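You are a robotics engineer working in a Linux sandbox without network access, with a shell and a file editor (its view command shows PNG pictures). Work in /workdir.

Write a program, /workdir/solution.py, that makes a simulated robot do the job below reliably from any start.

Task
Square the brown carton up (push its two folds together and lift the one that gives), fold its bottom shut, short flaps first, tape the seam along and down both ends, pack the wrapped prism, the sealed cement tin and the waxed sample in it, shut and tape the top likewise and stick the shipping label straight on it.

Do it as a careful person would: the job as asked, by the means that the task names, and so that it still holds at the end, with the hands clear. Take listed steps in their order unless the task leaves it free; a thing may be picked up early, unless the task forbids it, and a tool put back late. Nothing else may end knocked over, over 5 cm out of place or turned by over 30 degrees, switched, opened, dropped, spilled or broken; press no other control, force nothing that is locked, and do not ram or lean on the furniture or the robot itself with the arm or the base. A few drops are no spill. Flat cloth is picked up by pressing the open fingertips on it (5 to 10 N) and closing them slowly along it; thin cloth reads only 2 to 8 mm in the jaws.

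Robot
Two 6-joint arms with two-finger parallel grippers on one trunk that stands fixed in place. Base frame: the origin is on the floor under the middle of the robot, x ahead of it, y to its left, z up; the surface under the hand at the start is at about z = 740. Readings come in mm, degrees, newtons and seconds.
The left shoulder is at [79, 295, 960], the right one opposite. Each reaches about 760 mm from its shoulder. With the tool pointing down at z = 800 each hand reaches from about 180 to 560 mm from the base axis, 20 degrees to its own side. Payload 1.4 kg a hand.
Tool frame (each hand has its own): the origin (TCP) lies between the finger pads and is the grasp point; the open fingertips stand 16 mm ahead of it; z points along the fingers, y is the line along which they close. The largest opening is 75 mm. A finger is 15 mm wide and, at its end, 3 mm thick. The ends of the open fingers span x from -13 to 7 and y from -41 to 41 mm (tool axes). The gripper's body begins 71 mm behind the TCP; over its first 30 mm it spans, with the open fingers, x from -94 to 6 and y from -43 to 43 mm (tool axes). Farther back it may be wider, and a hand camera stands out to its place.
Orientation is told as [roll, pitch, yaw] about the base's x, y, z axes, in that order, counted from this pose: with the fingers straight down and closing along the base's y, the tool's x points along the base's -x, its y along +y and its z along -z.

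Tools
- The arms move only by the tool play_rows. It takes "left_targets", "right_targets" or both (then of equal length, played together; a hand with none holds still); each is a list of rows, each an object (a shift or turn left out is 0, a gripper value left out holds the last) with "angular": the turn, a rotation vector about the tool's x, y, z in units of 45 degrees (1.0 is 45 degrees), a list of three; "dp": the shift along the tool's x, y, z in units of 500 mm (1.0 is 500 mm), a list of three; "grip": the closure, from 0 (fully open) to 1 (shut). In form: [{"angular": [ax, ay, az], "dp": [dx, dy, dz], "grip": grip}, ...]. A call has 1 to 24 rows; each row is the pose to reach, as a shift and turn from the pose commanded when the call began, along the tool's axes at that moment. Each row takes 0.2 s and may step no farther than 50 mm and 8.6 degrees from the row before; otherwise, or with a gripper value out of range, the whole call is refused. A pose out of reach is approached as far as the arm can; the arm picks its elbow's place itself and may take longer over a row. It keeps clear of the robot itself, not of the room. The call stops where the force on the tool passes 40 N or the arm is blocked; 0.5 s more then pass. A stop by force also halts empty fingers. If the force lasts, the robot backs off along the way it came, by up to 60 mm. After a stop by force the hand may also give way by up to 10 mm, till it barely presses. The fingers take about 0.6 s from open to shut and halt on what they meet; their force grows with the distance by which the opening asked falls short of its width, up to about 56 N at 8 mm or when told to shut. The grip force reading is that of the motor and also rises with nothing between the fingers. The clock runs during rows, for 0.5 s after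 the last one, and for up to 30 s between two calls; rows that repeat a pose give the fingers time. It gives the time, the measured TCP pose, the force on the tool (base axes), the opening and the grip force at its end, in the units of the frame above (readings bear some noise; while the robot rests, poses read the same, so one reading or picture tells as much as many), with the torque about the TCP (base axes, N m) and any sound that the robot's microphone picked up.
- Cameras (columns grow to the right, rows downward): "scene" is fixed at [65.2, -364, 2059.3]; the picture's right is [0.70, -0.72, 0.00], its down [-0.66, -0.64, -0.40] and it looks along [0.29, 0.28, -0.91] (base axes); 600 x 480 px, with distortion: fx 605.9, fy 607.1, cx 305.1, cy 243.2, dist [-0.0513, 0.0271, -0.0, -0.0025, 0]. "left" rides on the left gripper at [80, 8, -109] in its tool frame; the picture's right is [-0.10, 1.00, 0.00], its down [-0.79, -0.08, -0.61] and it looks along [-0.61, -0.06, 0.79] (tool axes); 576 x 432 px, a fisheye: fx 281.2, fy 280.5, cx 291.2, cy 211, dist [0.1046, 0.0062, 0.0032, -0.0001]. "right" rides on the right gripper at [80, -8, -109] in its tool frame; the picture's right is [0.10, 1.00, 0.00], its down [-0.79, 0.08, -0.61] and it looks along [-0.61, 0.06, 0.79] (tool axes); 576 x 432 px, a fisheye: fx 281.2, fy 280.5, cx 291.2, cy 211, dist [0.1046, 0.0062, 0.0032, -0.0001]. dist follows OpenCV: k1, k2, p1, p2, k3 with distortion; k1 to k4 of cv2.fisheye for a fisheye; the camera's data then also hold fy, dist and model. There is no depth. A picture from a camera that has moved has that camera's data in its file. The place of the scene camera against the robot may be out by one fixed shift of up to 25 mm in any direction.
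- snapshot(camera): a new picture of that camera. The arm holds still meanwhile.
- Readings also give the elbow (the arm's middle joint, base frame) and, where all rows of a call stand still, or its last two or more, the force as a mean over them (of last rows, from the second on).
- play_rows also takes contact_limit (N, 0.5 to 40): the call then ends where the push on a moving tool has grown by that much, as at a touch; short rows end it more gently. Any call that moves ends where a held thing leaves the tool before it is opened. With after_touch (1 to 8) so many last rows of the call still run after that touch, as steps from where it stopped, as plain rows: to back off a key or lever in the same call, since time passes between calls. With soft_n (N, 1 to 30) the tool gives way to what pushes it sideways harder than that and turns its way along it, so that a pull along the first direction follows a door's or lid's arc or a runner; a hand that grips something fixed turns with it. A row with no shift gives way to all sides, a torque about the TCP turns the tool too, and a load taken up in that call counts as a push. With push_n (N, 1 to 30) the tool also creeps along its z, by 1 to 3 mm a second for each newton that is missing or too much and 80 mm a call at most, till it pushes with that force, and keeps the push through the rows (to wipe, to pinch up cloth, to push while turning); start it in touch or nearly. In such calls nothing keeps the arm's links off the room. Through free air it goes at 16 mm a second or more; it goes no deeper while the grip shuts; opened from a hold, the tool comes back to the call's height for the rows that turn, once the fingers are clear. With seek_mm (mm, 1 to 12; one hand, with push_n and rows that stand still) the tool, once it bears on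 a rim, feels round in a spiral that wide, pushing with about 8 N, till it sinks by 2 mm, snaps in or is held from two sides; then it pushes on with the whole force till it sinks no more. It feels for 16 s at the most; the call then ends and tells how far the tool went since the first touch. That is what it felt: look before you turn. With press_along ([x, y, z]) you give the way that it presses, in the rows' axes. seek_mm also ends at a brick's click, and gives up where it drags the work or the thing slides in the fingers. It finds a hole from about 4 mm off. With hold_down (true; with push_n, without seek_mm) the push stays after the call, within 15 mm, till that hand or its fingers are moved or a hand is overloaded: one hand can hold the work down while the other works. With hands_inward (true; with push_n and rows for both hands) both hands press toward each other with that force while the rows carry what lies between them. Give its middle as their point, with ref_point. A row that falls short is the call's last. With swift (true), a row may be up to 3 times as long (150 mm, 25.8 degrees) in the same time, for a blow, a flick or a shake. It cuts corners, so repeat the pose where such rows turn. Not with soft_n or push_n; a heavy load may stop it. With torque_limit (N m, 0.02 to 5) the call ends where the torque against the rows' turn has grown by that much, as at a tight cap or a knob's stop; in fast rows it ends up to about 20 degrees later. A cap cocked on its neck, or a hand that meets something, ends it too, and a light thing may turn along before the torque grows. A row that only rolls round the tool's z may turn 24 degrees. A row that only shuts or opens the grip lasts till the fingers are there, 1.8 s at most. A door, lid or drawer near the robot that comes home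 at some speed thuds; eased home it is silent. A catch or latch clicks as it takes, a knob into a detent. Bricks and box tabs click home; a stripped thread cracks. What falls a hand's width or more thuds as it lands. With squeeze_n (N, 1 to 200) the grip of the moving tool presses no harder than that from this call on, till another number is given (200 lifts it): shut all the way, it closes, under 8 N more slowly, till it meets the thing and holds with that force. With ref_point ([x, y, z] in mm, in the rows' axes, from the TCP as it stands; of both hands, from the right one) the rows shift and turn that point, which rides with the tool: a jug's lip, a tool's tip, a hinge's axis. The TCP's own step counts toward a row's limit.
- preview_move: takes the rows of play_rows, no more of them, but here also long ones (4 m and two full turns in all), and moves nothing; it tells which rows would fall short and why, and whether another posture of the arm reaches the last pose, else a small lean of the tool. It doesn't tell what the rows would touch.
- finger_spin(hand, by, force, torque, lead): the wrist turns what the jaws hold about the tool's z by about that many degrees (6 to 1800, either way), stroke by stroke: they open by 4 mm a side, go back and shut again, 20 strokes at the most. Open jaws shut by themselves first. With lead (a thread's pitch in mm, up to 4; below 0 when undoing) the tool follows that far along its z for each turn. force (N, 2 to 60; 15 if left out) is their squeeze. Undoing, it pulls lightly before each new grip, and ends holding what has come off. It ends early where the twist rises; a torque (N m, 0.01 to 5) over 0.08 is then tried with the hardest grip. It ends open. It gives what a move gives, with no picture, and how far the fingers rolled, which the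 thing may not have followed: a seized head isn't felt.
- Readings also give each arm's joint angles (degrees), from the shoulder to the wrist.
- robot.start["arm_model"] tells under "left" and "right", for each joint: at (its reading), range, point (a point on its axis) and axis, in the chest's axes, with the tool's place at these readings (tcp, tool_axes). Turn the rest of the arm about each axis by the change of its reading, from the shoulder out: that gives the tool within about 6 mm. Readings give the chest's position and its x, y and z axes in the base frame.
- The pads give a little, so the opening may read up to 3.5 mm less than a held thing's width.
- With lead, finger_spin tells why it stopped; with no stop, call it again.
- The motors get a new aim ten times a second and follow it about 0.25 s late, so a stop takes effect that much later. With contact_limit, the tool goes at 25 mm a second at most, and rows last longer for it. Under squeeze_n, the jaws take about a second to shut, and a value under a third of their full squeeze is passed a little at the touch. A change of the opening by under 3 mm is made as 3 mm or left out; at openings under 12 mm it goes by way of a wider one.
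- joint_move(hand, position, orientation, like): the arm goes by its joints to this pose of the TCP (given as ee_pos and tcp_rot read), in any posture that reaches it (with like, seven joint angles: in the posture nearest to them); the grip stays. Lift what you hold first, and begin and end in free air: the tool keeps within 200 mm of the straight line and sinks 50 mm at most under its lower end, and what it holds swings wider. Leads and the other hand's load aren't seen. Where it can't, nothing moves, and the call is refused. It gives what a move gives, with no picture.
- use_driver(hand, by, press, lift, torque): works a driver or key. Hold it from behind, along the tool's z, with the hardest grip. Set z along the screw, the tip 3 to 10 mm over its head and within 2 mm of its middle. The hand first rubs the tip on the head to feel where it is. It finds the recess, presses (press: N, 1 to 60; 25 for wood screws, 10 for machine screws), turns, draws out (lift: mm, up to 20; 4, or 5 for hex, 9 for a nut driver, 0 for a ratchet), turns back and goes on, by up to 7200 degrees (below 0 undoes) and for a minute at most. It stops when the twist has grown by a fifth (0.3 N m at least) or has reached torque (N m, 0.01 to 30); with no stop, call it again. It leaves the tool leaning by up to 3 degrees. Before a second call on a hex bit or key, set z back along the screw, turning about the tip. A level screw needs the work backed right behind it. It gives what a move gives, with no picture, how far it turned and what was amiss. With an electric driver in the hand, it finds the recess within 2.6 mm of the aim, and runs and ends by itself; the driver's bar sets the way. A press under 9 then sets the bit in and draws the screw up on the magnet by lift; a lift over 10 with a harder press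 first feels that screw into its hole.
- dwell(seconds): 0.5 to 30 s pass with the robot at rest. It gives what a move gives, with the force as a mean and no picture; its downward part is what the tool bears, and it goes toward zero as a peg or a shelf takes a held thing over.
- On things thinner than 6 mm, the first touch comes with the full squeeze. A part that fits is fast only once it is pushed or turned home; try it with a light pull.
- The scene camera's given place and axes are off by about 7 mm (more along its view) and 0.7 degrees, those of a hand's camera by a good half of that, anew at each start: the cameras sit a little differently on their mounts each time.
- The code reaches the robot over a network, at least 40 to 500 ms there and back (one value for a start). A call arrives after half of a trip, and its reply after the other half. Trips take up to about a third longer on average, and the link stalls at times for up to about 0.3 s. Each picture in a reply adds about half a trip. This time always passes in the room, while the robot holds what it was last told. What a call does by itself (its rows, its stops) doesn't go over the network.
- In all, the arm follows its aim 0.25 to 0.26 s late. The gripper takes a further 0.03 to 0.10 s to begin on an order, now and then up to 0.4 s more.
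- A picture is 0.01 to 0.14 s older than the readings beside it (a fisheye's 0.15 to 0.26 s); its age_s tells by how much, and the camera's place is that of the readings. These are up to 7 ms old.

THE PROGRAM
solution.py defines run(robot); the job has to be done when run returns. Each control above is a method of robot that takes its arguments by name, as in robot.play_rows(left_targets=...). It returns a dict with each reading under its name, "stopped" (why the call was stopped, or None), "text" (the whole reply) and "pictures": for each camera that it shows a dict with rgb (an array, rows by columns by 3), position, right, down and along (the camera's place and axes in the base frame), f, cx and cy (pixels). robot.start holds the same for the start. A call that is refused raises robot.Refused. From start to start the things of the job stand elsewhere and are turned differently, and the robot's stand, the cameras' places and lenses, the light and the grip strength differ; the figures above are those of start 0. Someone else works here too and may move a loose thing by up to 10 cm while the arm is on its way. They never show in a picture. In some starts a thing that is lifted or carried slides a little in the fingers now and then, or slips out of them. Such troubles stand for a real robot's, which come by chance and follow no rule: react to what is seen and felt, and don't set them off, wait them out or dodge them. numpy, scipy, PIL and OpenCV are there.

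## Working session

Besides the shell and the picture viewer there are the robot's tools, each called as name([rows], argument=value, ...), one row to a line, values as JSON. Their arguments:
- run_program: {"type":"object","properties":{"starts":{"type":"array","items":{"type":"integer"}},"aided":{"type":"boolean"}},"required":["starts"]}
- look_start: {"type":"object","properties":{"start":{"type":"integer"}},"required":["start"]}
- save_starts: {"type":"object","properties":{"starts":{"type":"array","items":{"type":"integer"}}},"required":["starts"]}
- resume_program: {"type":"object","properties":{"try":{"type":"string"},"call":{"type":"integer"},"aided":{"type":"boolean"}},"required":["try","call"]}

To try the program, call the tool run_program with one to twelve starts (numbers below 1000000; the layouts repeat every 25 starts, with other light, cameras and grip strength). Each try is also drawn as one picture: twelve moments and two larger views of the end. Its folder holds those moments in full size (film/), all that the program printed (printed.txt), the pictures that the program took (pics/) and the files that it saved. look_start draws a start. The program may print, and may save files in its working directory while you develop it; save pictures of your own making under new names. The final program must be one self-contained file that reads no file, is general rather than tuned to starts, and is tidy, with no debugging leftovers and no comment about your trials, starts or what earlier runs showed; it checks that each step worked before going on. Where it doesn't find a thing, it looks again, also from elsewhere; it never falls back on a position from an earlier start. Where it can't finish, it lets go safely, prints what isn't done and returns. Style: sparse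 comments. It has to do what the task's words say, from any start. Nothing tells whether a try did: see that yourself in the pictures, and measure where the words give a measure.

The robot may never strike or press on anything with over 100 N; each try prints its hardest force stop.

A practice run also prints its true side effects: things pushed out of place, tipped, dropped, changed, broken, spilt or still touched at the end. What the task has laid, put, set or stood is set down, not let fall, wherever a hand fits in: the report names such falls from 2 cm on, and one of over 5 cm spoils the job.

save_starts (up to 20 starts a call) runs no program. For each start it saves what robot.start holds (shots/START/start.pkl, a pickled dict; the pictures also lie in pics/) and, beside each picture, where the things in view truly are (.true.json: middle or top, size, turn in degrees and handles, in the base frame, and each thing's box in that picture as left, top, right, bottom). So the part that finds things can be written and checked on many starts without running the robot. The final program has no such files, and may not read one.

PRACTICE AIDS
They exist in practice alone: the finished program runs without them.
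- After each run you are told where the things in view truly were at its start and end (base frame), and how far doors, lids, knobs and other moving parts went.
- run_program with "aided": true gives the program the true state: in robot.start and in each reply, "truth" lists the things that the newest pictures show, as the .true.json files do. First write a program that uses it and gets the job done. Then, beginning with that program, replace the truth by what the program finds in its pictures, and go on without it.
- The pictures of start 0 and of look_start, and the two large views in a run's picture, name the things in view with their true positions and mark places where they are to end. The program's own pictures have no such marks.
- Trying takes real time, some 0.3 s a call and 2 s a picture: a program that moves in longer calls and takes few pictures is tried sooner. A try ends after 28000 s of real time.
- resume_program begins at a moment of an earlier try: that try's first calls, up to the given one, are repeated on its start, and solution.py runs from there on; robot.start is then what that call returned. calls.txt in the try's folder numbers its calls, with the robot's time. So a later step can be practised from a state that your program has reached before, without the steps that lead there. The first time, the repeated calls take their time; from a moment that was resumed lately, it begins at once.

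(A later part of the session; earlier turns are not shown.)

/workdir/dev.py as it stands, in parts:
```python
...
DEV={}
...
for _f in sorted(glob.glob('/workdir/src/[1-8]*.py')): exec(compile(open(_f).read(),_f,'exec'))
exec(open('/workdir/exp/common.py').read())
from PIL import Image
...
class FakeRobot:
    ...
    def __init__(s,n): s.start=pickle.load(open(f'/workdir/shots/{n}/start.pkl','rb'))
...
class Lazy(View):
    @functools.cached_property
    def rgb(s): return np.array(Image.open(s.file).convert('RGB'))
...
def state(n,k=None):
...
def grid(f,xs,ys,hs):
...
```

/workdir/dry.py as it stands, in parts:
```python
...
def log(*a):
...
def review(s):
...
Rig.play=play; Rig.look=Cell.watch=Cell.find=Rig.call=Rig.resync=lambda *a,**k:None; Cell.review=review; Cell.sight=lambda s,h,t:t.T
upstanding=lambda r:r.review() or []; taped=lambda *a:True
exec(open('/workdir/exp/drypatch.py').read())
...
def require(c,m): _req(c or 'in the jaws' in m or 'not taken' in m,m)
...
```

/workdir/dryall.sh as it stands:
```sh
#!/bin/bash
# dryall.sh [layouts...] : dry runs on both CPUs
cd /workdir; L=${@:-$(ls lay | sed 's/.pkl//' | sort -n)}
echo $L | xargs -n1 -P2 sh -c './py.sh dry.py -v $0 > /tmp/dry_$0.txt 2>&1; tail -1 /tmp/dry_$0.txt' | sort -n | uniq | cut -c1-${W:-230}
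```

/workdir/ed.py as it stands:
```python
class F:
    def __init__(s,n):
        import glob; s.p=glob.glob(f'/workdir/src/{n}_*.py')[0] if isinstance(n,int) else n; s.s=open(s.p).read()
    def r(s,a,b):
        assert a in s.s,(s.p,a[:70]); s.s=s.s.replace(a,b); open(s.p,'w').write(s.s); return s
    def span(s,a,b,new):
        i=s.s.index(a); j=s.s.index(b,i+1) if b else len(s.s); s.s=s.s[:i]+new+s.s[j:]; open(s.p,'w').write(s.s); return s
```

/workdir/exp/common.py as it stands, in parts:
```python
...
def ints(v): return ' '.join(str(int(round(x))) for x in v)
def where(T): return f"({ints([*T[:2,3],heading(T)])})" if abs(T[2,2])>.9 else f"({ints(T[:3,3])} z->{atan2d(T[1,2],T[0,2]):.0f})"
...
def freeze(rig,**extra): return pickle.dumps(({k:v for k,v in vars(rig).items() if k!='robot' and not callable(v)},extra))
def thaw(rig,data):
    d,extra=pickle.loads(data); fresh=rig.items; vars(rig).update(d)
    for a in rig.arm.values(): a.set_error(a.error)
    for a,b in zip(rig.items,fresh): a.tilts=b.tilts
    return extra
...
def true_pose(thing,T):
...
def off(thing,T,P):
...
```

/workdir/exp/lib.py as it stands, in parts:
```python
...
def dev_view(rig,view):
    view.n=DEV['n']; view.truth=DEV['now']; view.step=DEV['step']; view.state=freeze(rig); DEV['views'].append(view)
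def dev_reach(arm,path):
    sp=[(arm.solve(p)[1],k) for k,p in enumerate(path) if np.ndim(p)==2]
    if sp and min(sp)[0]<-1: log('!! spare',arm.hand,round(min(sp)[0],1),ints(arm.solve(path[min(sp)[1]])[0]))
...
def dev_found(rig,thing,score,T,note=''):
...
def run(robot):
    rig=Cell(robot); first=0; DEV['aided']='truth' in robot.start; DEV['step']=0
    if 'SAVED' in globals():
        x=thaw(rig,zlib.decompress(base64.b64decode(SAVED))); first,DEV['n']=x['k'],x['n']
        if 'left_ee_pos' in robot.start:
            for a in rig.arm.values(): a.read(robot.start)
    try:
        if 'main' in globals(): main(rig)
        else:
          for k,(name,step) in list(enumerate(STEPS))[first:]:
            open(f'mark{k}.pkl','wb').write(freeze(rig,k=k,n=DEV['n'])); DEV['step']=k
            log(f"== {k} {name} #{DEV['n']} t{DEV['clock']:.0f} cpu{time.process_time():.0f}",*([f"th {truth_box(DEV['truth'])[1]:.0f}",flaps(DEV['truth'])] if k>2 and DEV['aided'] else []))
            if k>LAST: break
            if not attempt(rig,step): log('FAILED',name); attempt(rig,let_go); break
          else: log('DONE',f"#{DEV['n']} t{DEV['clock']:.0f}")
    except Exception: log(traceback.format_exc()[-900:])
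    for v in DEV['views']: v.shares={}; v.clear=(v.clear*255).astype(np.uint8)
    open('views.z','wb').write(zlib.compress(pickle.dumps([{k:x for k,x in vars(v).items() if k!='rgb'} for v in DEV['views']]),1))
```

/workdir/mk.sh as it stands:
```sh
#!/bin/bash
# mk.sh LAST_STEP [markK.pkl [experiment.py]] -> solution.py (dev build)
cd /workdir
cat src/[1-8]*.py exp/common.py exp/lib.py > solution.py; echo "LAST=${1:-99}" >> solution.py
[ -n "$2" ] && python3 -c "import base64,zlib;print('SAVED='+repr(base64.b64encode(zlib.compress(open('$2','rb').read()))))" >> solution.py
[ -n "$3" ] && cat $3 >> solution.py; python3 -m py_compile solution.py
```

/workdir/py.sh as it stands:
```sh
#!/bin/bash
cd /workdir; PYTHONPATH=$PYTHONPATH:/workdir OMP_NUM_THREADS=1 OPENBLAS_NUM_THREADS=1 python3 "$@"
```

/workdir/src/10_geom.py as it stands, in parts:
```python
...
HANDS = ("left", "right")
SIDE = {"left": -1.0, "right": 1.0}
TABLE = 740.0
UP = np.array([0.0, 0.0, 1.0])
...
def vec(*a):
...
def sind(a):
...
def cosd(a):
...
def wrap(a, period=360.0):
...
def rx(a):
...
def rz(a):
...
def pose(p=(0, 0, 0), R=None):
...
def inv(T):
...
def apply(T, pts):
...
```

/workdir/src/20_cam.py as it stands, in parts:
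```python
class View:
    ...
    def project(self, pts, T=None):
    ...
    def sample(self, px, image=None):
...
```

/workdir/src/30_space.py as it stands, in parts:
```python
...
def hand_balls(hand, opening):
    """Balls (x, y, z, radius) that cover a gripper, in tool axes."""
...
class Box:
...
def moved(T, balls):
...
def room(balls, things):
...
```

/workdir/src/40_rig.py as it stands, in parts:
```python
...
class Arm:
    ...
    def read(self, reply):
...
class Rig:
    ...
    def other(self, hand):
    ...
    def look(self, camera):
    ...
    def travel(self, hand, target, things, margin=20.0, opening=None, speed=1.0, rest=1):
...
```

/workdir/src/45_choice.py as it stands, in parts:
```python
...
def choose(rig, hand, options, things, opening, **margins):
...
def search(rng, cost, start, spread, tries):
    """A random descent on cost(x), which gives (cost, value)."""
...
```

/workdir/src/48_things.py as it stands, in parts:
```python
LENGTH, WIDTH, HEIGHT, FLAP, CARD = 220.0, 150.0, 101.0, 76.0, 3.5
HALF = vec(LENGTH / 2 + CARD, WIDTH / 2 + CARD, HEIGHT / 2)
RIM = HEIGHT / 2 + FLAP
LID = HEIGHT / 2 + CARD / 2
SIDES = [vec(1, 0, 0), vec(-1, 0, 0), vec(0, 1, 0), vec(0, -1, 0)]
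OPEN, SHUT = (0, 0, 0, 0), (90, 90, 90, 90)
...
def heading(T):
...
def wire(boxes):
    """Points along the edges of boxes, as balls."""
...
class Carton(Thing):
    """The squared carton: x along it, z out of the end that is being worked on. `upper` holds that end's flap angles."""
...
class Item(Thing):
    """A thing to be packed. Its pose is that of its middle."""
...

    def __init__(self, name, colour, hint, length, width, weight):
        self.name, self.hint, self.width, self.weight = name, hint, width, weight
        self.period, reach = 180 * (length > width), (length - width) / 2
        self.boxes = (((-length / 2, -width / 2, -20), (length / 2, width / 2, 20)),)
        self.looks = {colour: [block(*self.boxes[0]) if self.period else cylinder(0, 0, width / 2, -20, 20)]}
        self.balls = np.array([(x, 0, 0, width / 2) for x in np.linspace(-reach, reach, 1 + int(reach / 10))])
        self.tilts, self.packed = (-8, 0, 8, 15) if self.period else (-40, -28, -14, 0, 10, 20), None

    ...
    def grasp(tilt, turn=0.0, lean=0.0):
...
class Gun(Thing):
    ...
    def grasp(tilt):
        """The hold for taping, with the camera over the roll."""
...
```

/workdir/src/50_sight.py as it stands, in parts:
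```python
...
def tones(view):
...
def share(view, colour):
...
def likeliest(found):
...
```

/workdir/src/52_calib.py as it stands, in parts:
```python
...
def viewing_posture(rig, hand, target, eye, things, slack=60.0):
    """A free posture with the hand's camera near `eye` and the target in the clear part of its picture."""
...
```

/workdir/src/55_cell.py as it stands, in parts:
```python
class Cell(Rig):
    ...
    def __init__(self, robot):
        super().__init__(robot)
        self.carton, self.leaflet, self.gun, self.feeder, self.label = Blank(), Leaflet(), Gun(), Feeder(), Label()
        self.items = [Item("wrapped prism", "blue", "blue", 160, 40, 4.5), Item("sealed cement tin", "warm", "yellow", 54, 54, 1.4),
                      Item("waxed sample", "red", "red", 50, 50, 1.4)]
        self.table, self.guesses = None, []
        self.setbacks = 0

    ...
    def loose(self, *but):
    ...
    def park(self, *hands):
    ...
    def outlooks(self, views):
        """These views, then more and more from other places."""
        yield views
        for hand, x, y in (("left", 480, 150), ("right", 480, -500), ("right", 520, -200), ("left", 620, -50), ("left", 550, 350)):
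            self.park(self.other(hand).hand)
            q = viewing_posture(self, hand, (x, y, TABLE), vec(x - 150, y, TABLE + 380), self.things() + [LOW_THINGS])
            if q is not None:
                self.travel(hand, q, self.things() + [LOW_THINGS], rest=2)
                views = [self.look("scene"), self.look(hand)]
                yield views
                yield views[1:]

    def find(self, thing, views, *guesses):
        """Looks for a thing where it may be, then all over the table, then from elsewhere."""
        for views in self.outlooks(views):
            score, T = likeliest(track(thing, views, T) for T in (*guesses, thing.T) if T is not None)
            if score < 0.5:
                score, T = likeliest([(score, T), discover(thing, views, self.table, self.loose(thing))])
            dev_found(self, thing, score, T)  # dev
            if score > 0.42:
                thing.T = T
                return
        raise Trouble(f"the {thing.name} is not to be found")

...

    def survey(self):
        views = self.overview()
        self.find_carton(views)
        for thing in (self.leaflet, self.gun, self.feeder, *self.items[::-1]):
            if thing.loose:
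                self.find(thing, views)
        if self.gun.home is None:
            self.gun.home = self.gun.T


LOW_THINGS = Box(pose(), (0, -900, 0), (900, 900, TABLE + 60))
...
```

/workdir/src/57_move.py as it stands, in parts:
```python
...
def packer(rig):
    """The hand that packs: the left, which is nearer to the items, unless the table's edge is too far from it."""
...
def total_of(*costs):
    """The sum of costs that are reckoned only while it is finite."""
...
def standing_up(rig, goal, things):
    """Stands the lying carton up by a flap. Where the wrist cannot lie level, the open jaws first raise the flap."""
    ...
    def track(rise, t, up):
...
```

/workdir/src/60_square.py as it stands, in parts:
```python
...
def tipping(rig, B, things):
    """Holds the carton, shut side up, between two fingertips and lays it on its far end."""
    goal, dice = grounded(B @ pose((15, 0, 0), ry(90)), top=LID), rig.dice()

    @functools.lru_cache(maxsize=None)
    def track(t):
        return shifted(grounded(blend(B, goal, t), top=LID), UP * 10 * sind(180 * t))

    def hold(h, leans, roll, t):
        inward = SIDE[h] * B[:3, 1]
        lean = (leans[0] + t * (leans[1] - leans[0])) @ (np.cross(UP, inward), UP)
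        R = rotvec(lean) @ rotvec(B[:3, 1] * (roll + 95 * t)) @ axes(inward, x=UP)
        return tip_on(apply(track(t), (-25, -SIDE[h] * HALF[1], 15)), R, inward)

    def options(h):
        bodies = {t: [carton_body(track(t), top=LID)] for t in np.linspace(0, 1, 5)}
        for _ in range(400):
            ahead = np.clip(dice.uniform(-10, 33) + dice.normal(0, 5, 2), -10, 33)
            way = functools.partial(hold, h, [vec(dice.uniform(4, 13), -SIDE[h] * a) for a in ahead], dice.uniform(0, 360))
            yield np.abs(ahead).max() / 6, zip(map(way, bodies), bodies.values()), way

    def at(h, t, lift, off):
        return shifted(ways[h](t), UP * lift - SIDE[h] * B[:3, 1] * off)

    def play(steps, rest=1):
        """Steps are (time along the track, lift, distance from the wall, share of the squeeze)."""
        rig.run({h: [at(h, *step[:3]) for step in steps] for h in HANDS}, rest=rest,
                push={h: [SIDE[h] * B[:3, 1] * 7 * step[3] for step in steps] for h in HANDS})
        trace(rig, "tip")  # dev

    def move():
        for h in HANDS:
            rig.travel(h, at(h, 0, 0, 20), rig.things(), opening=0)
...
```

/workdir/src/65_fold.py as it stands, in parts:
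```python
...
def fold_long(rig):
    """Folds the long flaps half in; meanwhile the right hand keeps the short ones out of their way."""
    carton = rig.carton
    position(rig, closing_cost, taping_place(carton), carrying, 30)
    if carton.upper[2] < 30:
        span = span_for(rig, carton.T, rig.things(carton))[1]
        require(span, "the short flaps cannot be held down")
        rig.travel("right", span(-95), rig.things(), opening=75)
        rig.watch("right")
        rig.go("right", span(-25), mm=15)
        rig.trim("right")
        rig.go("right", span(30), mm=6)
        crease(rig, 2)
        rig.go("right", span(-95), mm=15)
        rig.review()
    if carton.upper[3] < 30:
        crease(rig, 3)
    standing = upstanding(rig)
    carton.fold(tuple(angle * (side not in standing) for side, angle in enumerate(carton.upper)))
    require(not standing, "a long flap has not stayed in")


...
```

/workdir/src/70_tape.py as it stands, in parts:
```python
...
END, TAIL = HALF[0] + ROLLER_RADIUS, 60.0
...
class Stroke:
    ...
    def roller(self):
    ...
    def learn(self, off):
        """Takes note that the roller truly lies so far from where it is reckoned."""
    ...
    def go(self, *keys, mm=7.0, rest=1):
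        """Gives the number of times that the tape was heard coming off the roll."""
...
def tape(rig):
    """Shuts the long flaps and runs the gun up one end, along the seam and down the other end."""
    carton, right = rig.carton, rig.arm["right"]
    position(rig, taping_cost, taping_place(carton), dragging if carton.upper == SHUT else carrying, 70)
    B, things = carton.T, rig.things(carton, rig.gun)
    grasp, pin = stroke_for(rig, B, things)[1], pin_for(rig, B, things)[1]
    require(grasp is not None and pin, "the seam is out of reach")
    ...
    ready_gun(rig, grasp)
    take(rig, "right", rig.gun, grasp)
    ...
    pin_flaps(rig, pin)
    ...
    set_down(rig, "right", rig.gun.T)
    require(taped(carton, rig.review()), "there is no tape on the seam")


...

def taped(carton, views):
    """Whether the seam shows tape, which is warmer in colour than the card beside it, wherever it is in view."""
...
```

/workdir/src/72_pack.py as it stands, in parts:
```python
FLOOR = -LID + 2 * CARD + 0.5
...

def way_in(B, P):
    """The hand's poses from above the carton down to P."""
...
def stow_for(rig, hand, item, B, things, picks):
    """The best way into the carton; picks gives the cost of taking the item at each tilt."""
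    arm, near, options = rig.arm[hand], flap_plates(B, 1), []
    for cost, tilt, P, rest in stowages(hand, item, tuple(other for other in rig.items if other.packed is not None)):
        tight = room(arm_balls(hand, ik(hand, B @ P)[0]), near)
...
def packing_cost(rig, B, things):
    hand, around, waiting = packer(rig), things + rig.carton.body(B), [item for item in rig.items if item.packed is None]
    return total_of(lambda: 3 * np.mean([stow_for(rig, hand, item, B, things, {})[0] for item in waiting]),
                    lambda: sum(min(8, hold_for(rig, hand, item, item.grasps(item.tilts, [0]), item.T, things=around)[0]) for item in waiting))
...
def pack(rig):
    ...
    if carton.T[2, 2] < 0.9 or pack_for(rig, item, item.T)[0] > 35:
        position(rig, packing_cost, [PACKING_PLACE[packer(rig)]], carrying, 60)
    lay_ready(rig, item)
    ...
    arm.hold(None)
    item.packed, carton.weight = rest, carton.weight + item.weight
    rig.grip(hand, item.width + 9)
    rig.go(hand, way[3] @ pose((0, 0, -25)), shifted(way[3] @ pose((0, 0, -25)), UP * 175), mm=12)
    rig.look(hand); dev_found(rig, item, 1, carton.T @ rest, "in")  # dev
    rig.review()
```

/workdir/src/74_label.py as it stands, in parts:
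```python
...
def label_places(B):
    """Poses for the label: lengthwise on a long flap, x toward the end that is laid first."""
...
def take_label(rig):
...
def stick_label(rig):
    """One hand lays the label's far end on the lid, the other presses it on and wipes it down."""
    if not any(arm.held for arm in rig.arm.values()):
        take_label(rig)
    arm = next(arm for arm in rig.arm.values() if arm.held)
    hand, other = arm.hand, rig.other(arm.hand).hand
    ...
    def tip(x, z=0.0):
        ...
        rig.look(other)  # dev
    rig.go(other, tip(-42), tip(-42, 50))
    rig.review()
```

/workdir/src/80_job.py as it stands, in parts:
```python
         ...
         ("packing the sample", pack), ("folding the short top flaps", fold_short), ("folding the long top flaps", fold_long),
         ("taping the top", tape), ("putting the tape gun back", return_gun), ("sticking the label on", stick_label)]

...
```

View /workdir/v/a.png

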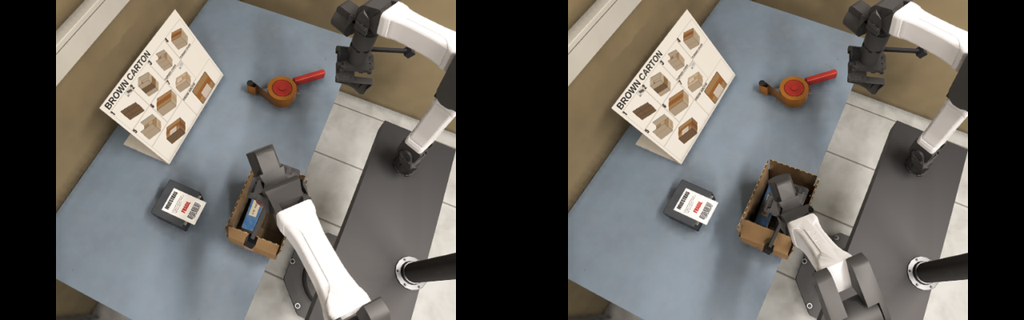

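```bash
cd /workdir && free -m | head -2; cat /sys/fs/cgroup/memory.max /sys/fs/cgroup/memory.events 2>/dev/null | tr '\n' ' '; cat > /tmp/e.py <<'E'
from ed import F
F(72).span('@functools','def way_in','''@functools.lru_cache(maxsize=None)
def stowages(hand, item, tin_end):
    """Ways (cost, tilt, hand's pose, item's pose) to set the prism by the far wall, the tin at one end and the sample beside it."""
    tool, dice, found = hand_balls(hand, item.width + 5), np.random.default_rng(0), []
    near = [Box(pose(side * (HALF - CARD + 200)), (-200, -200, -200), (200, 200, RIM)) for side in SIDES]
    near += [Box(pose(), (-110, 28, -60), (110, 75, FLOOR + 40)), Box(pose(), (tin_end * 35, -75, -60), (tin_end * 110, 75, FLOOR + 40))][:item.slot]
    side, leans = (-1, [-9, -4, 3]) if item.slot else (1, [20])
    for tilt, lean, end in itertools.product(item.tilts, leans, (1, -1)):
        def cost(v):
            x, y, yaw = v
            T = pose((end * x, side * y, FLOOR + item.width / 2 * abs(sind(lean)) + 20 * cosd(lean)), rz(yaw) @ rx(side * lean) @ rz(90 - 90 * end))
            P, rest = T @ item.grasp(tilt), pose((end * x, side * (y + lean / 3), FLOOR + 20), rz(yaw))
            tight = min(room(moved(P, tool), near), room(moved(T, item.balls), near) - 2, tin_end * end * x - 52 if item.slot == 1 else 99)
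            return max(0, 10 - tight) ** 2 / 3, tilt, P, rest

        x = np.interp(tilt, (-35, -20, 0, 15, 25), (-60, -38, -6, 18, 45))
        found.append(search(dice, cost, (x, 18 + lean, 0), (8, 4, 6), 150) if item.slot else search(dice, cost, (x, 41, 0), (6, 0, 2), 20))
    return [way for way in found if way[0] < 25]


''').r('stowages(hand, item, tuple(other for other in rig.items if other.packed is not None))','stowages(hand, item, -SIDE[packer(rig)])').r(
'3 * np.mean([stow_for(rig, hand, item, B, things, {})[0] for item in waiting])','sum(stow_for(rig, hand, item, B, things, {})[0] for item in waiting)').r('carrying, 60','carrying, 30').r('> 35','> 28')
F(48).r('def __init__(self, name, colour, hint, length, width, weight):\n        self.name, self.hint, self.width, self.weight = name, hint, width, weight','def __init__(self, slot, name, colour, hint, length, width, weight):\n        self.slot, self.name, self.hint, self.width, self.weight = slot, name, hint, width, weight').r('(-40, -28, -14, 0, 10, 20)','(-40, -28, -14, 0, 8, 16, 28)')
F(55).r('Item("wrapped','Item(0, "wrapped').r('Item("sealed','Item(1, "sealed').r('Item("waxed','Item(2, "waxed')
F('exp/common.py').r('a.tilts=b.tilts','a.tilts=b.tilts; a.slot=b.slot')
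F('exp/lib.py').span('    view.n=DEV','def dev_reach','''    DEV['views'].append({**{k:x for k,x in vars(view).items() if k!='rgb'},'shares':{},'clear':(view.clear*255).astype(np.uint8),'n':DEV['n'],'truth':DEV['now'],'step':DEV['step'],'state':freeze(rig)})
''').span("    for v in DEV['views']: v.shares",None,"""    open('views.z','wb').write(zlib.compress(pickle.dumps(DEV['views']),1))
""")
E
./py.sh /tmp/e.py; cat > /tmp/v.py <<'E'
exec(open('/workdir/dev.py').read())
rig=state('107_start20',8)
for item in rig.items: print([f'{c:.0f}|{t}|{ints(r[:2,3])}|{P[0,0]:.0f}' for c,t,P,r in stowages('left',item,1)])
grid(lambda x,y,a:sum(stow_for(rig,'left',i,rig.carton.at(x,y,a),[],{})[0] for i in rig.items),range(380,500,25),range(-60,160,30),range(-150,-70,10))
E
./py.sh /tmp/v.py
```

```text
               total        used        free      shared  buff/cache   available
Mem:            3984         346        3543          13         319        3638
['9|-8|-17 48|1', '9|-8|17 48|-1', '10|0|-6 48|1', '10|0|6 48|-1', '9|8|1 48|1', '9|8|2 48|-1', '15|15|19 48|1', '12|15|-8 48|-1']
['19|-40|63 -5|-1', '12|-40|70 -13|-1', '13|-40|63 -24|-1', '12|-28|56 -14|-1', '21|16|61 -5|1', '13|16|56 -14|1', '12|28|60 -11|1']
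['16|-40|-57 -7|1', '22|-40|-76 -6|1', '4|-40|-55 -26|1', '19|-28|-56 -9|1', '6|-28|-50 -14|1', '17|-14|-37 -6|1', '6|-14|-33 -14|1', '16|0|-7 -6|1', '16|0|1 -5|-1', '6|0|-8 -14|1', '6|0|0 -14|-1', '18|8|1 -6|1', '17|8|-9 -6|-1', '6|8|2 -15|1', '5|8|-8 -18|-1', '7|16|-33 -7|-1', '25|16|6 -7|1', '12|16|-20 -12|-1', '21|16|6 -25|1', '6|16|-24 -14|-1', '11|28|-61 -12|-1', '6|28|-52 -15|-1', '8|28|-39 -30|-1']
         -60     -30       0      30      60      90     120     150
 380  73/110  49/110  43/120  38/110  37/90   32/90   30/80   29/80 
 405    .     63/100  45/110  38/110  38/100  38/80   32/80   30/80 
 430    .     79/100  65/100  47/100  42/100  38/100  38/80   37/80 
 455    .       .    115/100  63/90   48/100  39/100  39/90   38/90 
 480    .       .       .     85/90   65/90   59/90   46/90   39/90 
```

```bash
cd /workdir && cat > /tmp/e.py <<'E'
from ed import F
F(72).r('carrying, 30','carrying, 50').r('> 28','> 40')
F(57).r('(430, 10, -112)','(415, 45, -105)')
F(70).r('''    stroke.go((90, 12, 42, 0.5, -7))
''','''    stroke.go((90, 12, 42, 0.5, -7))
    stroke.learn(UP * (9.5 - stroke.roller()[2]))
''').r('(END + 2, -12, 36, 0, 0), mm=5)','(END + 2, -18, 36, 0, -1), mm=5)').span('''    more = stroke.go((END, -14''','''    stroke.go((END - give, -TAIL, 60, 0, 0)''','''    stroke.go((END, -20, 36, -5, -1))
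    more = stroke.go((END - give / 2, 8 - TAIL, 36, -6, -1), (END - give, -TAIL, 36, -6, -1), mm=3)
    stroke.go((END - give, -TAIL, 60, -4.5, -1))
''').r('require(more > 1','require(more').r('require(rips > 1','require(rips')
E
./py.sh /tmp/e.py; cat src/50_sight.py; sed -n '/def viewing_posture/,/^def s/p' src/52_calib.py; grep -n "def \|class " src/20_cam.py
```

```text
def ramp(value, low, high):
    return np.clip((value - low) / (high - low), 0, 1)


# From a pixel's warmth (red over blue), green and light, all as logs against the table's, to its share of a colour.
COLOURS = {
    "table": lambda w, g, l: ramp(np.abs(w), 0.14, 0.07) * ramp(l, -0.6, -0.45) * ramp(l, 0.4, 0.25),
    "card": lambda w, g, l: ramp(w, 0.08, 0.66) * ramp(np.abs(g - 0.06), 0.22, 0.14),
    "tape": lambda w, g, l: ramp(w, 0.85, 1.05) * ramp(np.abs(g - 0.08), 0.22, 0.14),
    "red": lambda w, g, l: ramp(g, 0, -0.3),
    "yellow": lambda w, g, l: ramp(g, 0.17, 0.3),
    "blue": lambda w, g, l: ramp(w, -0.02, -0.36),
    "warm": lambda w, g, l: ramp(w, 0.03, 0.2),
    "white": lambda w, g, l: ramp(l, -0.1, 0.35) * ramp(w, 0.6, 0.4),
    "paper": lambda w, g, l: ramp(w, 0.62, 0.34) * ramp(w, 0.04, 0.14) * ramp(l, -0.25, 0),
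    "dark": lambda w, g, l: ramp(l, -0.12, -0.42) * ramp(np.abs(w - 0.1), 0.25, 0.12),
}


def tones(view):
    r, g, b = np.log(cv2.GaussianBlur(view.rgb.astype(np.float32), (0, 0), 0.7) + 8).transpose(2, 0, 1)
    return np.dstack([r - b, g - (r + b) / 2, (r + g + b) / 3])


def level_grid(z, step):
    x, y = np.meshgrid(np.arange(150.0, 1100, step), np.arange(-1000.0, 800, step), indexing="ij")
    return np.dstack([x, y, np.full_like(x, z)])


def table_tone(views):
    """The table is the coldest large surface before the robot."""
    points, found = level_grid(TABLE, 8)[26:80, 65:170], []
    for view in views:
        px = view.project(points)
        found.append(view.sample(px, tones(view))[view.sample(px, view.clear) > 0.9])
    found = np.vstack(found)
    found = found[found[:, 2] > np.median(found[:, 2]) - 0.25]
    return np.median(found[np.abs(found[:, 0] - np.percentile(found[:, 0], 18)) < 0.06], 0)


def share(view, colour):
    if colour not in view.shares:
        view.shares[colour] = COLOURS[colour](*(tones(view) - view.tints[view.camera]).transpose(2, 0, 1)).astype(np.float32)
    return view.shares[colour]


def clear_of(view, things, margin=0):
    """Which pixels are clear of the robot and, by so many pixels, of the things."""
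    clear = view.clear.copy()
    for solid in (apply(thing.T, solid) for thing in things for solid in sum(thing.looks.values(), [])):
        if apply(inv(view.T), solid)[:, 2].min() > 0:
            cv2.fillConvexPoly(clear, cv2.convexHull(view.project((solid + solid[:, None]) / 2).reshape(-1, 2).astype(np.int32)), 0)
    return cv2.erode(clear, np.ones((2 * margin + 1,) * 2, np.uint8))


def level_map(views, colour, z, others=()):
    """The share of a colour all over a level plane, leaving out the other things."""
    grid = level_grid(z, 5)
    total, weight = np.zeros((2, *grid.shape[:2]), np.float32)
    for view in views:
        px, sight = view.project(grid), grid - view.T[:3, 3]
        seen = view.sample(px, clear_of(view, others)) * (-sight[..., 2] > 0.5 * np.linalg.norm(sight, axis=-1))
        total += view.sample(px, share(view, colour)) * seen
        weight += seen
    return grid, total / np.maximum(weight, 1)


def table_outline(views, known):
    """The convex hull of what is seen of the table top, and of points known to lie on it."""
    grid, table = level_map(views, "table", TABLE)
    count, labels, stats, _ = cv2.connectedComponentsWithStats(
        cv2.morphologyEx((table > 0.55).astype(np.uint8), cv2.MORPH_OPEN, cv2.getStructuringElement(cv2.MORPH_ELLIPSE, (7, 7))))
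    large = [k for k in range(1, count) if stats[k, 4] > 0.04 * stats[1:, 4].max()]
    return cv2.convexHull(np.vstack([grid[np.isin(labels, large)], *known])[:, :2].astype(np.float32))


def silhouette(solids, eye, step):
    """Points on the outline of convex solids as seen from the eye, as weights of their corners, and the normals there."""
    corners = np.vstack(solids) - eye
    local = corners @ axes(corners.mean(0), x=(1, 0.3, 0.1))
    weights, normals, cones, first = [], [], [], 0
    for solid in solids if local[:, 2].min() > 15 else []:
        own = local[first:first + len(solid)]
        a = first + cv2.convexHull((1000 * own[:, :2] / own[:, 2:]).astype(np.float32), returnPoints=False)[:, 0]
        b, first = np.roll(a, -1), first + len(solid)
        n = np.cross(corners[b], corners[a])
        cones.append(n / (np.linalg.norm(n, axis=1)[:, None] + 1e-9))
        run = np.r_[0, np.cumsum(np.linalg.norm(n, axis=1) / np.linalg.norm(corners[a], axis=1))]
        edge, t = np.divmod(np.interp(np.arange(step / 2, run[-1], step), run, np.arange(len(run))), 1)
        edge, pick = edge.astype(int), np.eye(len(corners))
        weights.append(pick[a[edge]] * (1 - t[:, None]) + pick[b[edge]] * t[:, None])
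        normals.append(cones[-1][edge])
    weights, normals = np.vstack([np.zeros((0, len(corners))), *weights]), np.vstack([np.zeros((0, 3)), *normals])
    free = np.ones(len(weights), bool)
    for cone, off in itertools.product(cones, (0.3, 5)):
        free &= ((weights @ corners + off * normals) @ cone.T).max(1) > 0
    return weights[free], normals[free]


def edges(view, colour, points, normals, reach):
    """Searches so far (mm) along the normals for where a colour ends: which points show, which have an edge, and how far out."""
    pixel = max(0.6, norm(points.mean(0) - view.T[:3, 3]) / view.f[0])
    steps = np.arange(-6 - round(2 * reach / pixel), 7 + round(2 * reach / pixel)) * pixel / 2
    lines = view.project(points[:, None] + normals[:, None] * steps[:, None])
    own, clear = view.sample(lines, share(view, colour)), view.sample(lines, view.clear) > 0.9
    fits = clear[:, :-12] & clear[:, 12:] & (np.maximum(own[:, :-12], own[:, 3:-9]) > 0.65) & (own[:, 12:] < 0.4)
    slope = (own[:, 4:-8] - own[:, 8:-4]) * fits
    peak = np.abs(np.arange(slope.shape[1]) - slope.argmax(1)[:, None]) <= 3
    weight = np.maximum(slope, 0) ** 2 * peak + 1e-12
    return clear[:, len(steps) // 2], slope.max(1) > 0.15, weight @ steps[6:-6] / weight.sum(1)


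def traced(looks, views, reach, step=8.0):
    """For each view and colour: the outline's weights, the edges found, their normals, and how many points show."""
    for view, (colour, solids) in itertools.product(views, looks.items()):
        weights, normals = silhouette(solids, view.T[:3, 3], step)
        if len(weights):
            points = weights @ np.vstack(solids)
            shown, good, out = edges(view, colour, points, normals, reach)
            yield view, colour, weights[good], (points + normals * out[:, None])[good], normals[good], (shown | good).sum()


def placed(looks, T):
    return {colour: [apply(T, solid) for solid in solids] for colour, solids in looks.items()}


def nudged(T, x):
    return pose(T[:3, 3] + (x[0], x[1], 0), rz(x[2]) @ T[:3, :3])


def robust_fit(misfit, x, scale, weight, rounds=2):
    """Gauss-Newton steps on Cauchy-weighted misfits, with a unit prior on x. Also gives the doubt that is left."""
    for _ in range(rounds):
        r = misfit(x)
        J = np.column_stack([(misfit(x + d * 1e-3) - r) / 1e-3 for d in np.eye(len(x))])
        step = np.zeros(len(x))
        for _ in range(6):
            w = weight ** 2 / (1 + ((r + J @ step) / scale) ** 2)
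            spread = np.linalg.inv(J.T @ (J * w[:, None]) + np.eye(len(x)))
            step = -spread @ (J.T @ (w * r) + x)
        x = x + step
    return x, np.sqrt(np.diag(spread))


def fit_outline(shape, doubt, views, reaches=(12, 8, 5, 4)):
    """Fits the numbers that shape() takes to the pictures. Also gives their doubt and the share of the outline that agrees."""
    def misfit(x):
        corners = {colour: np.vstack(solids) for colour, solids in shape(x * doubt).items()}
        return np.concatenate([[0]] + [((w @ corners[colour] - p) * n).sum(1) for _, colour, w, p, n, _ in found])

    x = np.zeros(len(doubt))
    for reach in reaches:
        found = list(traced(shape(x * doubt), views, reach))
        x, left = robust_fit(misfit, x, reach / 2.5, 0.25, 1)
    return x * doubt, left * doubt, (np.abs(misfit(x)) < 3.5).sum() / (4 + sum(f[-1] for f in found))


def agreement(looks, views, shifts, depth):
    """How well the outline agrees with the pictures after each of the shifts."""
    total, count = np.zeros(len(shifts)), 1
    for view, (colour, solids) in itertools.product(views, looks.items()):
        weights, normals = silhouette(solids, view.T[:3, 3], np.ptp(np.vstack(solids), axis=0).max() / 12)
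        if len(weights):
            inner, outer = (view.project(weights @ np.vstack(solids) + side * depth * normals + shifts[:, None]) for side in (-1, 1))
            own = share(view, colour)
            value = view.sample(inner, own) * (1 - view.sample(outer, own)) * view.sample(outer, view.clear) - view.sample(inner, share(view, "table"))
            total += (value * view.sample(inner, view.clear)).sum(1)
            count += len(weights)
    return total / count


def sweep(thing, views, T, reach, turn):
    """The best pose on a coarse grid round T."""
    corners = np.vstack(sum(thing.looks.values(), []))
    size, middle = np.ptp(corners, axis=0), (corners.min(0) + corners.max(0)) / 2
    step = 12.0 if size[1] > 125 else 7.0
    line = np.arange(-(reach // step), reach // step + 1) * step
    shifts = np.array([(x, y, 0) for x in line for y in line if math.hypot(x, y) <= reach])
    turns = np.linspace(-turn, turn, 1 + 2 * math.ceil(turn * size.max() / step / 130)) if thing.period else [0]
    best = (-math.inf, T)
    for P in (turned(T, rz(a), apply(T, middle)) for a in turns):
        values = agreement(placed(thing.looks, P), views, shifts, 0.75 * step)
        if values.max() > best[0]:
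            best = (values.max(), shifted(P, shifts[values.argmax()]))
    return best


def shows(thing, views, T, colour=None):
    """The largest share of a thing's middle part that one of the views shows, in this colour if one is given."""
    corners = next(iter(thing.looks.values()))[0]
    points = apply(T, np.vstack([corners.mean(0) + (corners - corners.mean(0)) * k for k in (0.15, 0.35, 0.55, 0.75)]))
    return max(v.sample(v.project(points), v.clear * (share(v, colour) if colour else 1)).mean() for v in views)


def refine(thing, views, T, rise=0.01):
    """How well the pictures fit the thing near T (0 where they show too little of it), and its pose."""
    def moved_by(x):
        return shifted(nudged(T, x), UP * x[3])

    x, doubt, agreed = fit_outline(lambda x: placed(thing.looks, moved_by(x)), vec(12, 12, 6 if thing.period else 0.01, rise), views)
    return agreed * (doubt[:2].max() < 4 + rise and shows(thing, views, moved_by(x), thing.hint) > 0.1), moved_by(x)


def track(thing, views, T):
    """Like refine, for a thing that may have been shifted."""
    near = refine(thing, views, T)
    if near[0] > 0.66:
        return near
    far = refine(thing, views, sweep(thing, views, T, 130, 45)[1])
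    return far if far[0] > near[0] + 0.05 else near


def likeliest(found):
    return max([(0.0, None), *found], key=lambda f: f[0])


def corner_of(blank, views):
    """How far the lying carton stands open."""
    def fit(corner):
        x, _, agreed = fit_outline(lambda x: placed(blank.solids(corner and max(6, corner + x[3])), nudged(blank.T, x)), vec(10, 10, 4, 8), views)
        return agreed + 0.06 * (corner == 0), corner and max(6, corner + x[3])

    score, corner = max(map(fit, (0, 20, 40, 55, 70, 85)))
    return corner if score > 0.6 else blank.corner


def discover(thing, views, table, others):
    """Like refine, for a thing that may lie anywhere on the table."""
    corners = np.vstack(next(iter(thing.looks.values())))
    size, middle = np.ptp(corners, axis=0), (corners.min(0) + corners.max(0)) / 2
    grid, hint = level_map(views, thing.hint, TABLE + thing.height + middle[2], others)
    on_top = cv2.fillConvexPoly(np.zeros(hint.shape, np.uint8), ((table[:, 0] - grid[0, 0, :2]) / 5)[:, ::-1].astype(np.int32), 1)
    hint, found = cv2.GaussianBlur(hint * on_top, (0, 0), size[:2].min() / 15), []
    for _ in range(5):
        seed = grid[np.unravel_index(hint.argmax(), hint.shape)]
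        if hint.max() > 0.04:
            best = sorted(views, key=lambda v: -shows(thing, [v], place(seed, rz(-90), middle)) - 0.2 * (not v.fisheye))
            found.append(sweep(thing, best[:2], place(seed, rz(-90), middle), 20 + size.max() / 4, thing.period / 2))
        hint *= np.linalg.norm(grid - seed, axis=-1) > 30 + size.max() / 3
    return likeliest(refine(thing, views, T) for _, T in sorted(found, key=lambda f: -f[0])[:3])
def viewing_posture(rig, hand, target, eye, things, slack=60.0):
    """A free posture with the hand's camera near `eye` and the target in the clear part of its picture."""
    arm, options = rig.arm[hand], []
    things = list(things) + TRUNK + [TABLE_TOP, rig.other(hand).bulk()]
    sight = axes((-0.35, 0.04 * SIDE[hand], 0.93), x=(1, 0, 0)).T
    for k in range(400):
        off = rig.rng.normal(0, slack * k / 400, 3)
        R = axes(np.asarray(target) - eye - off, x=(-1, 0, -1)) @ rz(rig.rng.uniform(-130, 130)) @ sight
        q, spare = arm.solve(place(eye + off, R, CAMERA_AT[hand]))
        if spare > 4:
            options.append((norm(off) + 0.04 * reach_of(q - arm.aim) + max(0, 65 - q[2]), k, q))
    for _, _, q in sorted(options):
        if rig.unfolded(hand, q) and room(arm.balls(q), things) > 20:
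            return q
    return None
3:class View:
6:    def __init__(self, pic):
19:    def project(self, pts, T=None):
38:    def rays(self, px):
53:    def hide(self, balls):
63:    def sample(self, px, image=None):
```

```bash
cd /workdir && cat > /tmp/e.py <<'E'
from ed import F
F(55).span('''            self.park(self.other(hand).hand)
            q = viewing''','    def find(','''            closer = self.peek(hand, (x, y, TABLE), vec(x - 150, y, TABLE + 380))
            if closer:
                yield [self.look("scene")] + closer
                yield closer

    def peek(self, hand, target, eye):
        """The view, if there is one, of a hand's camera from near the eye."""
        self.park(self.other(hand).hand)
        things = self.things() + [LOW_THINGS]
        q = viewing_posture(self, hand, target, eye, things)
        if q is None:
            return []
        self.travel(hand, q, things, rest=2)
        return [self.look(hand)]

''').r('''            if thing.loose:
                self.find(thing, views)
''','''            if thing in self.items and thing.loose and track(thing, views, thing.T)[0] < 0.5:
                self.look_inside(thing)
            if thing.loose:
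                self.find(thing, views)
''').r('thing in self.items and thing.loose and track','thing in self.items and thing in self.loose() and track').r('''    def survey(self):''','''    def look_inside(self, item, views=()):
        """Takes note if the item is seen in the carton."""
        B = self.carton.T
        if isinstance(self.carton, Blank) or self.carton.lower == OPEN or B[2, 2] < 0.9:
            return
        x, y = np.meshgrid(np.arange(-105, 106, 3), np.arange(-70, 71, 3))
        points = np.column_stack([x.ravel(), y.ravel(), np.zeros(x.size)])
        for hand in (None, *HANDS):
            for view in self.peek(hand, B[:3, 3], apply(B, (SIDE[hand] * 70, -20, 330))) if hand else views:
                eye, px = apply(inv(B), view.T[:3, 3]), view.project(apply(B, points))
                through_top = (np.abs(points + (eye - points) * RIM / eye[2])[:, :2] < HALF[:2]).all(1)
                log("   inside", item.name, hand, round(9 * view.sample(px, share(view, item.hint))[through_top].sum()))  # dev
                if 9 * view.sample(px, share(view, item.hint))[through_top].sum() > 200:
                    item.loose, item.packed = False, True
                    self.carton.weight += item.weight
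                    return

    def survey(self):''')
F(48).r('16, 28), None','16, 28), False')
F(72).r('item.packed is None','not item.packed').r('''    item.packed, carton.weight = rest, carton.weight + item.weight
''','''    item.loose = True
''').r('''    rig.look(hand); dev_found(rig, item, 1, carton.T @ rest, "in")  # dev
''','''    rig.look_inside(item, [rig.look(hand)])
    dev_found(rig, item, 1, carton.T @ rest, "in")  # dev
    require(item.packed, f"the {item.name} is not in the carton")
''')
F('exp/common.py').r('a.slot=b.slot','a.slot=b.slot; a.packed=a.packed is not None and a.packed is not False')
F('dry.py').r('taped=lambda *a:True','taped=labelled=lambda *a:True\ndef _in(s,i,v): i.loose,i.packed=False,True; s.carton.weight+=i.weight\nCell.look_inside=_in')
F(70).r('''    require(taped(carton, rig.review()), "there is no tape on the seam")
''','''    require(taped(carton, rig.review()[:1], [(x, 0, LID) for x in range(-100, 101, 5)]), "there is no tape on the seam")
    for h in HANDS:
        tail = [(SIDE[h] * HALF[0], 0, LID - down) for down in range(8, 44, 4)]
        views = rig.peek(h, apply(carton.T, tail[-1]), apply(carton.T, (SIDE[h] * 270, -170 * (h == "right"), 190)))
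        taped(carton, views, [(SIDE[h] * HALF[0], 0, LID - down) for down in range(5, 100, 10)], 1)  # dev
        require(taped(carton, views, tail), "the tape does not reach down an end")
    rig.park()
''').span('def taped',None,'''def taped(carton, views, line, show=0):
    """Whether a line shows tape, which is warmer in colour than the card beside it, wherever it is in view."""
    bare = 0
    for view in views:
        px = view.project(apply(carton.T, np.array(line)[:, None] + np.outer((0, -8, 8, -60, -52, 52, 60), (0, 1, 0))))
        warmth = view.sample(px, tones(view)[..., 0])[view.sample(px, view.clear).min(1) > 0.9]
        if show: log("   tail", ints(10 * (warmth[:, :3].max(1) - np.median(warmth[:, 3:], 1))))  # dev
        bare += (warmth[:, :3].max(1) - np.median(warmth[:, 3:], 1) < 0.15).sum()
    return bare < 3
''')
F(74).r('''    rig.go(other, tip(-42), tip(-42, 50))
    rig.review()
''','''    rig.go(other, tip(-42), tip(-42, 50))


def labelled(rig):
    views, B = rig.review(), rig.carton.T
    score, T = likeliest(track(rig.label, views[:1], S) for S in label_places(B)[::2])
    log("   label", round(score, 2), T is not None and off(rig.label, T, B), "true", off(rig.label, true_pose(rig.label, DEV["truth"]), true_pose(rig.carton, DEV["truth"])))  # dev
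    return score > 0.45 and abs(wrap(heading(T) - heading(B), 180)) < 10 and (np.abs(apply(inv(B), T[:3, 3]))[:2] < (55, 40)).all()


def label(rig):
    if rig.label.grasp is None:
        take_label(rig)
    if any(arm.held for arm in rig.arm.values()):
        stick_label(rig)
    require(labelled(rig), "the label is not straight on the lid")
''').r('''    if not any(arm.held for arm in rig.arm.values()):
        take_label(rig)
''','')
F(80).r('stick_label)','label)')
E
./py.sh /tmp/e.py; cat > /tmp/v.py <<'E'
exec(open('/workdir/dev.py').read())
rig=state(24,3); B=rig.carton.T; fixed=rig.things(rig.carton,*rig.items); print(where(B),room(moved(B,wire(rig.carton.boxes)),fixed))
for th in (fixed,[]): print([round(min(999,standing_up(rig,rig.carton.at(x,y,-90),th)[0])) for x,y in((400,-110),(380,-60),(420,-30))])
E
./py.sh /tmp/v.py
```

```text
(367 -75 818 z->-165) 23.986104759041414
[999, 999, 999]
[47, 47, 47]
```

```bash
cd /workdir && cat > /tmp/e.py <<'E'
from ed import F
F(57).r('return standing_up(rig, goal, things)','return standing_up(rig, carton, goal, things)').r('def standing_up(rig, goal, things):','def standing_up(rig, carton, goal, things):').r('''    carton, start = rig.carton, rig.carton.T
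    highest''','''    start = carton.T
    highest''')
F(60).span('''    return sum(choose(rig, h, [(0, poses[h], h)]''','def square','''    lying = squared(C, 90)
    return total_of(lambda: 3 * max(0, 20 - tight) if tight > 5 else math.inf,
                    lambda: sum(choose(rig, h, [(0, poses[h], h)], things, 5, clear=20)[0] for h in HANDS),
                    lambda: min(100, standing_up(rig, lying, lying.at(C[0, 3] + 15, C[1, 3], heading(C)), things)[0] / 2))


def squared(C, corner):
    return Carton(C @ pose((WIDTH / 2 * cosd(corner), 0, HALF[1]), rx(90)), OPEN)


''').span('''    middle = blank.T @ pose''','def clamp_flat','''    rig.carton = squared(blank.T, blank.corner)


''').r('dragging, 4)','dragging, 10)')
E
./py.sh /tmp/e.py;  ./dryall.sh 24 21 0 3 11 20; ./mk.sh 99
```

```text
TypeError: 'NoneType' object is not subscriptable
```

```bash
cd /workdir && tail -12 /tmp/dry_24.txt | cut -c1-160
```

```text
position closing_cost (430 -128 -28) here 21
== 4 folding the long bottom flaps 18s
position taping_cost (429 -129 -28) here 16
gun (400 -525 5) 999 to (400 -533 43) 4
Traceback (most recent call last):
  File "/workdir/dry.py", line 34, in <module>
    try: step(rig)
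         ~~~~^^^^^
  File "/workdir/src/70_tape.py", line 140, in tape
    require(taped(carton, rig.review()[:1], [(x, 0, LID) for x in range(-100, 101, 5)]), "there is no tape on the seam")
                          ~~~~~~~~~~~~^^^^
TypeError: 'NoneType' object is not subscriptable
```

```bash
cd /workdir && cat > /tmp/e.py <<'E'
from ed import F
F('dry.py').r('s.carton.T=s.carton.T@pose(R=rz(180))\n','s.carton.T=s.carton.T@pose(R=rz(180))\n    return []\n')
E
./py.sh /tmp/e.py;  ./dryall.sh 24 21 0 3 11 20; ./mk.sh 99
```

```text
0 (383 -135 -92)21 (402 -74 -84)7 (442 -128 -28)20 G S S (360 -1 -110)43 (371 -7 -110)6 (498 -173 -71)13 (497 -168 -72)6 67s 826s
3 S (365 -60 -86)17 (408 -18 -82)2 (442 -119 -28)20 G S (397 46 -105)43 (408 39 -104)2 (540 -99 -74)20 (540 -94 -74)10 70s 831s
11 S S S S (449 -152 -92)32 (474 -112 -82)20 (484 -91 -28)38 G S (450 -281 -106)55 S (494 -71 -99)8 (534 -160 -61)12 (536 -158 -60)9 84s 947s
20 (418 -23 -78)12 (420 1 -82)2 (466 -100 -28)25 G (396 18 -96)52 (407 11 -96)7 (534 -99 -76)18 (533 -94 -77)7 65s 770s
21 (371 -172 -108)30 S (420 -112 -76)5 (430 -128 -28)21 G S (360 65 -97)41 (371 59 -96)4 (438 -229 -68)12 (438 -224 -69)5 69s 828s
24 S (353 -86 -89)38 (391 -74 -98)3 (430 -128 -28)21 G S (365 18 -100)43 (376 11 -99)7 (474 -201 -71)12 (474 -196 -72)6 69s 837s
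```

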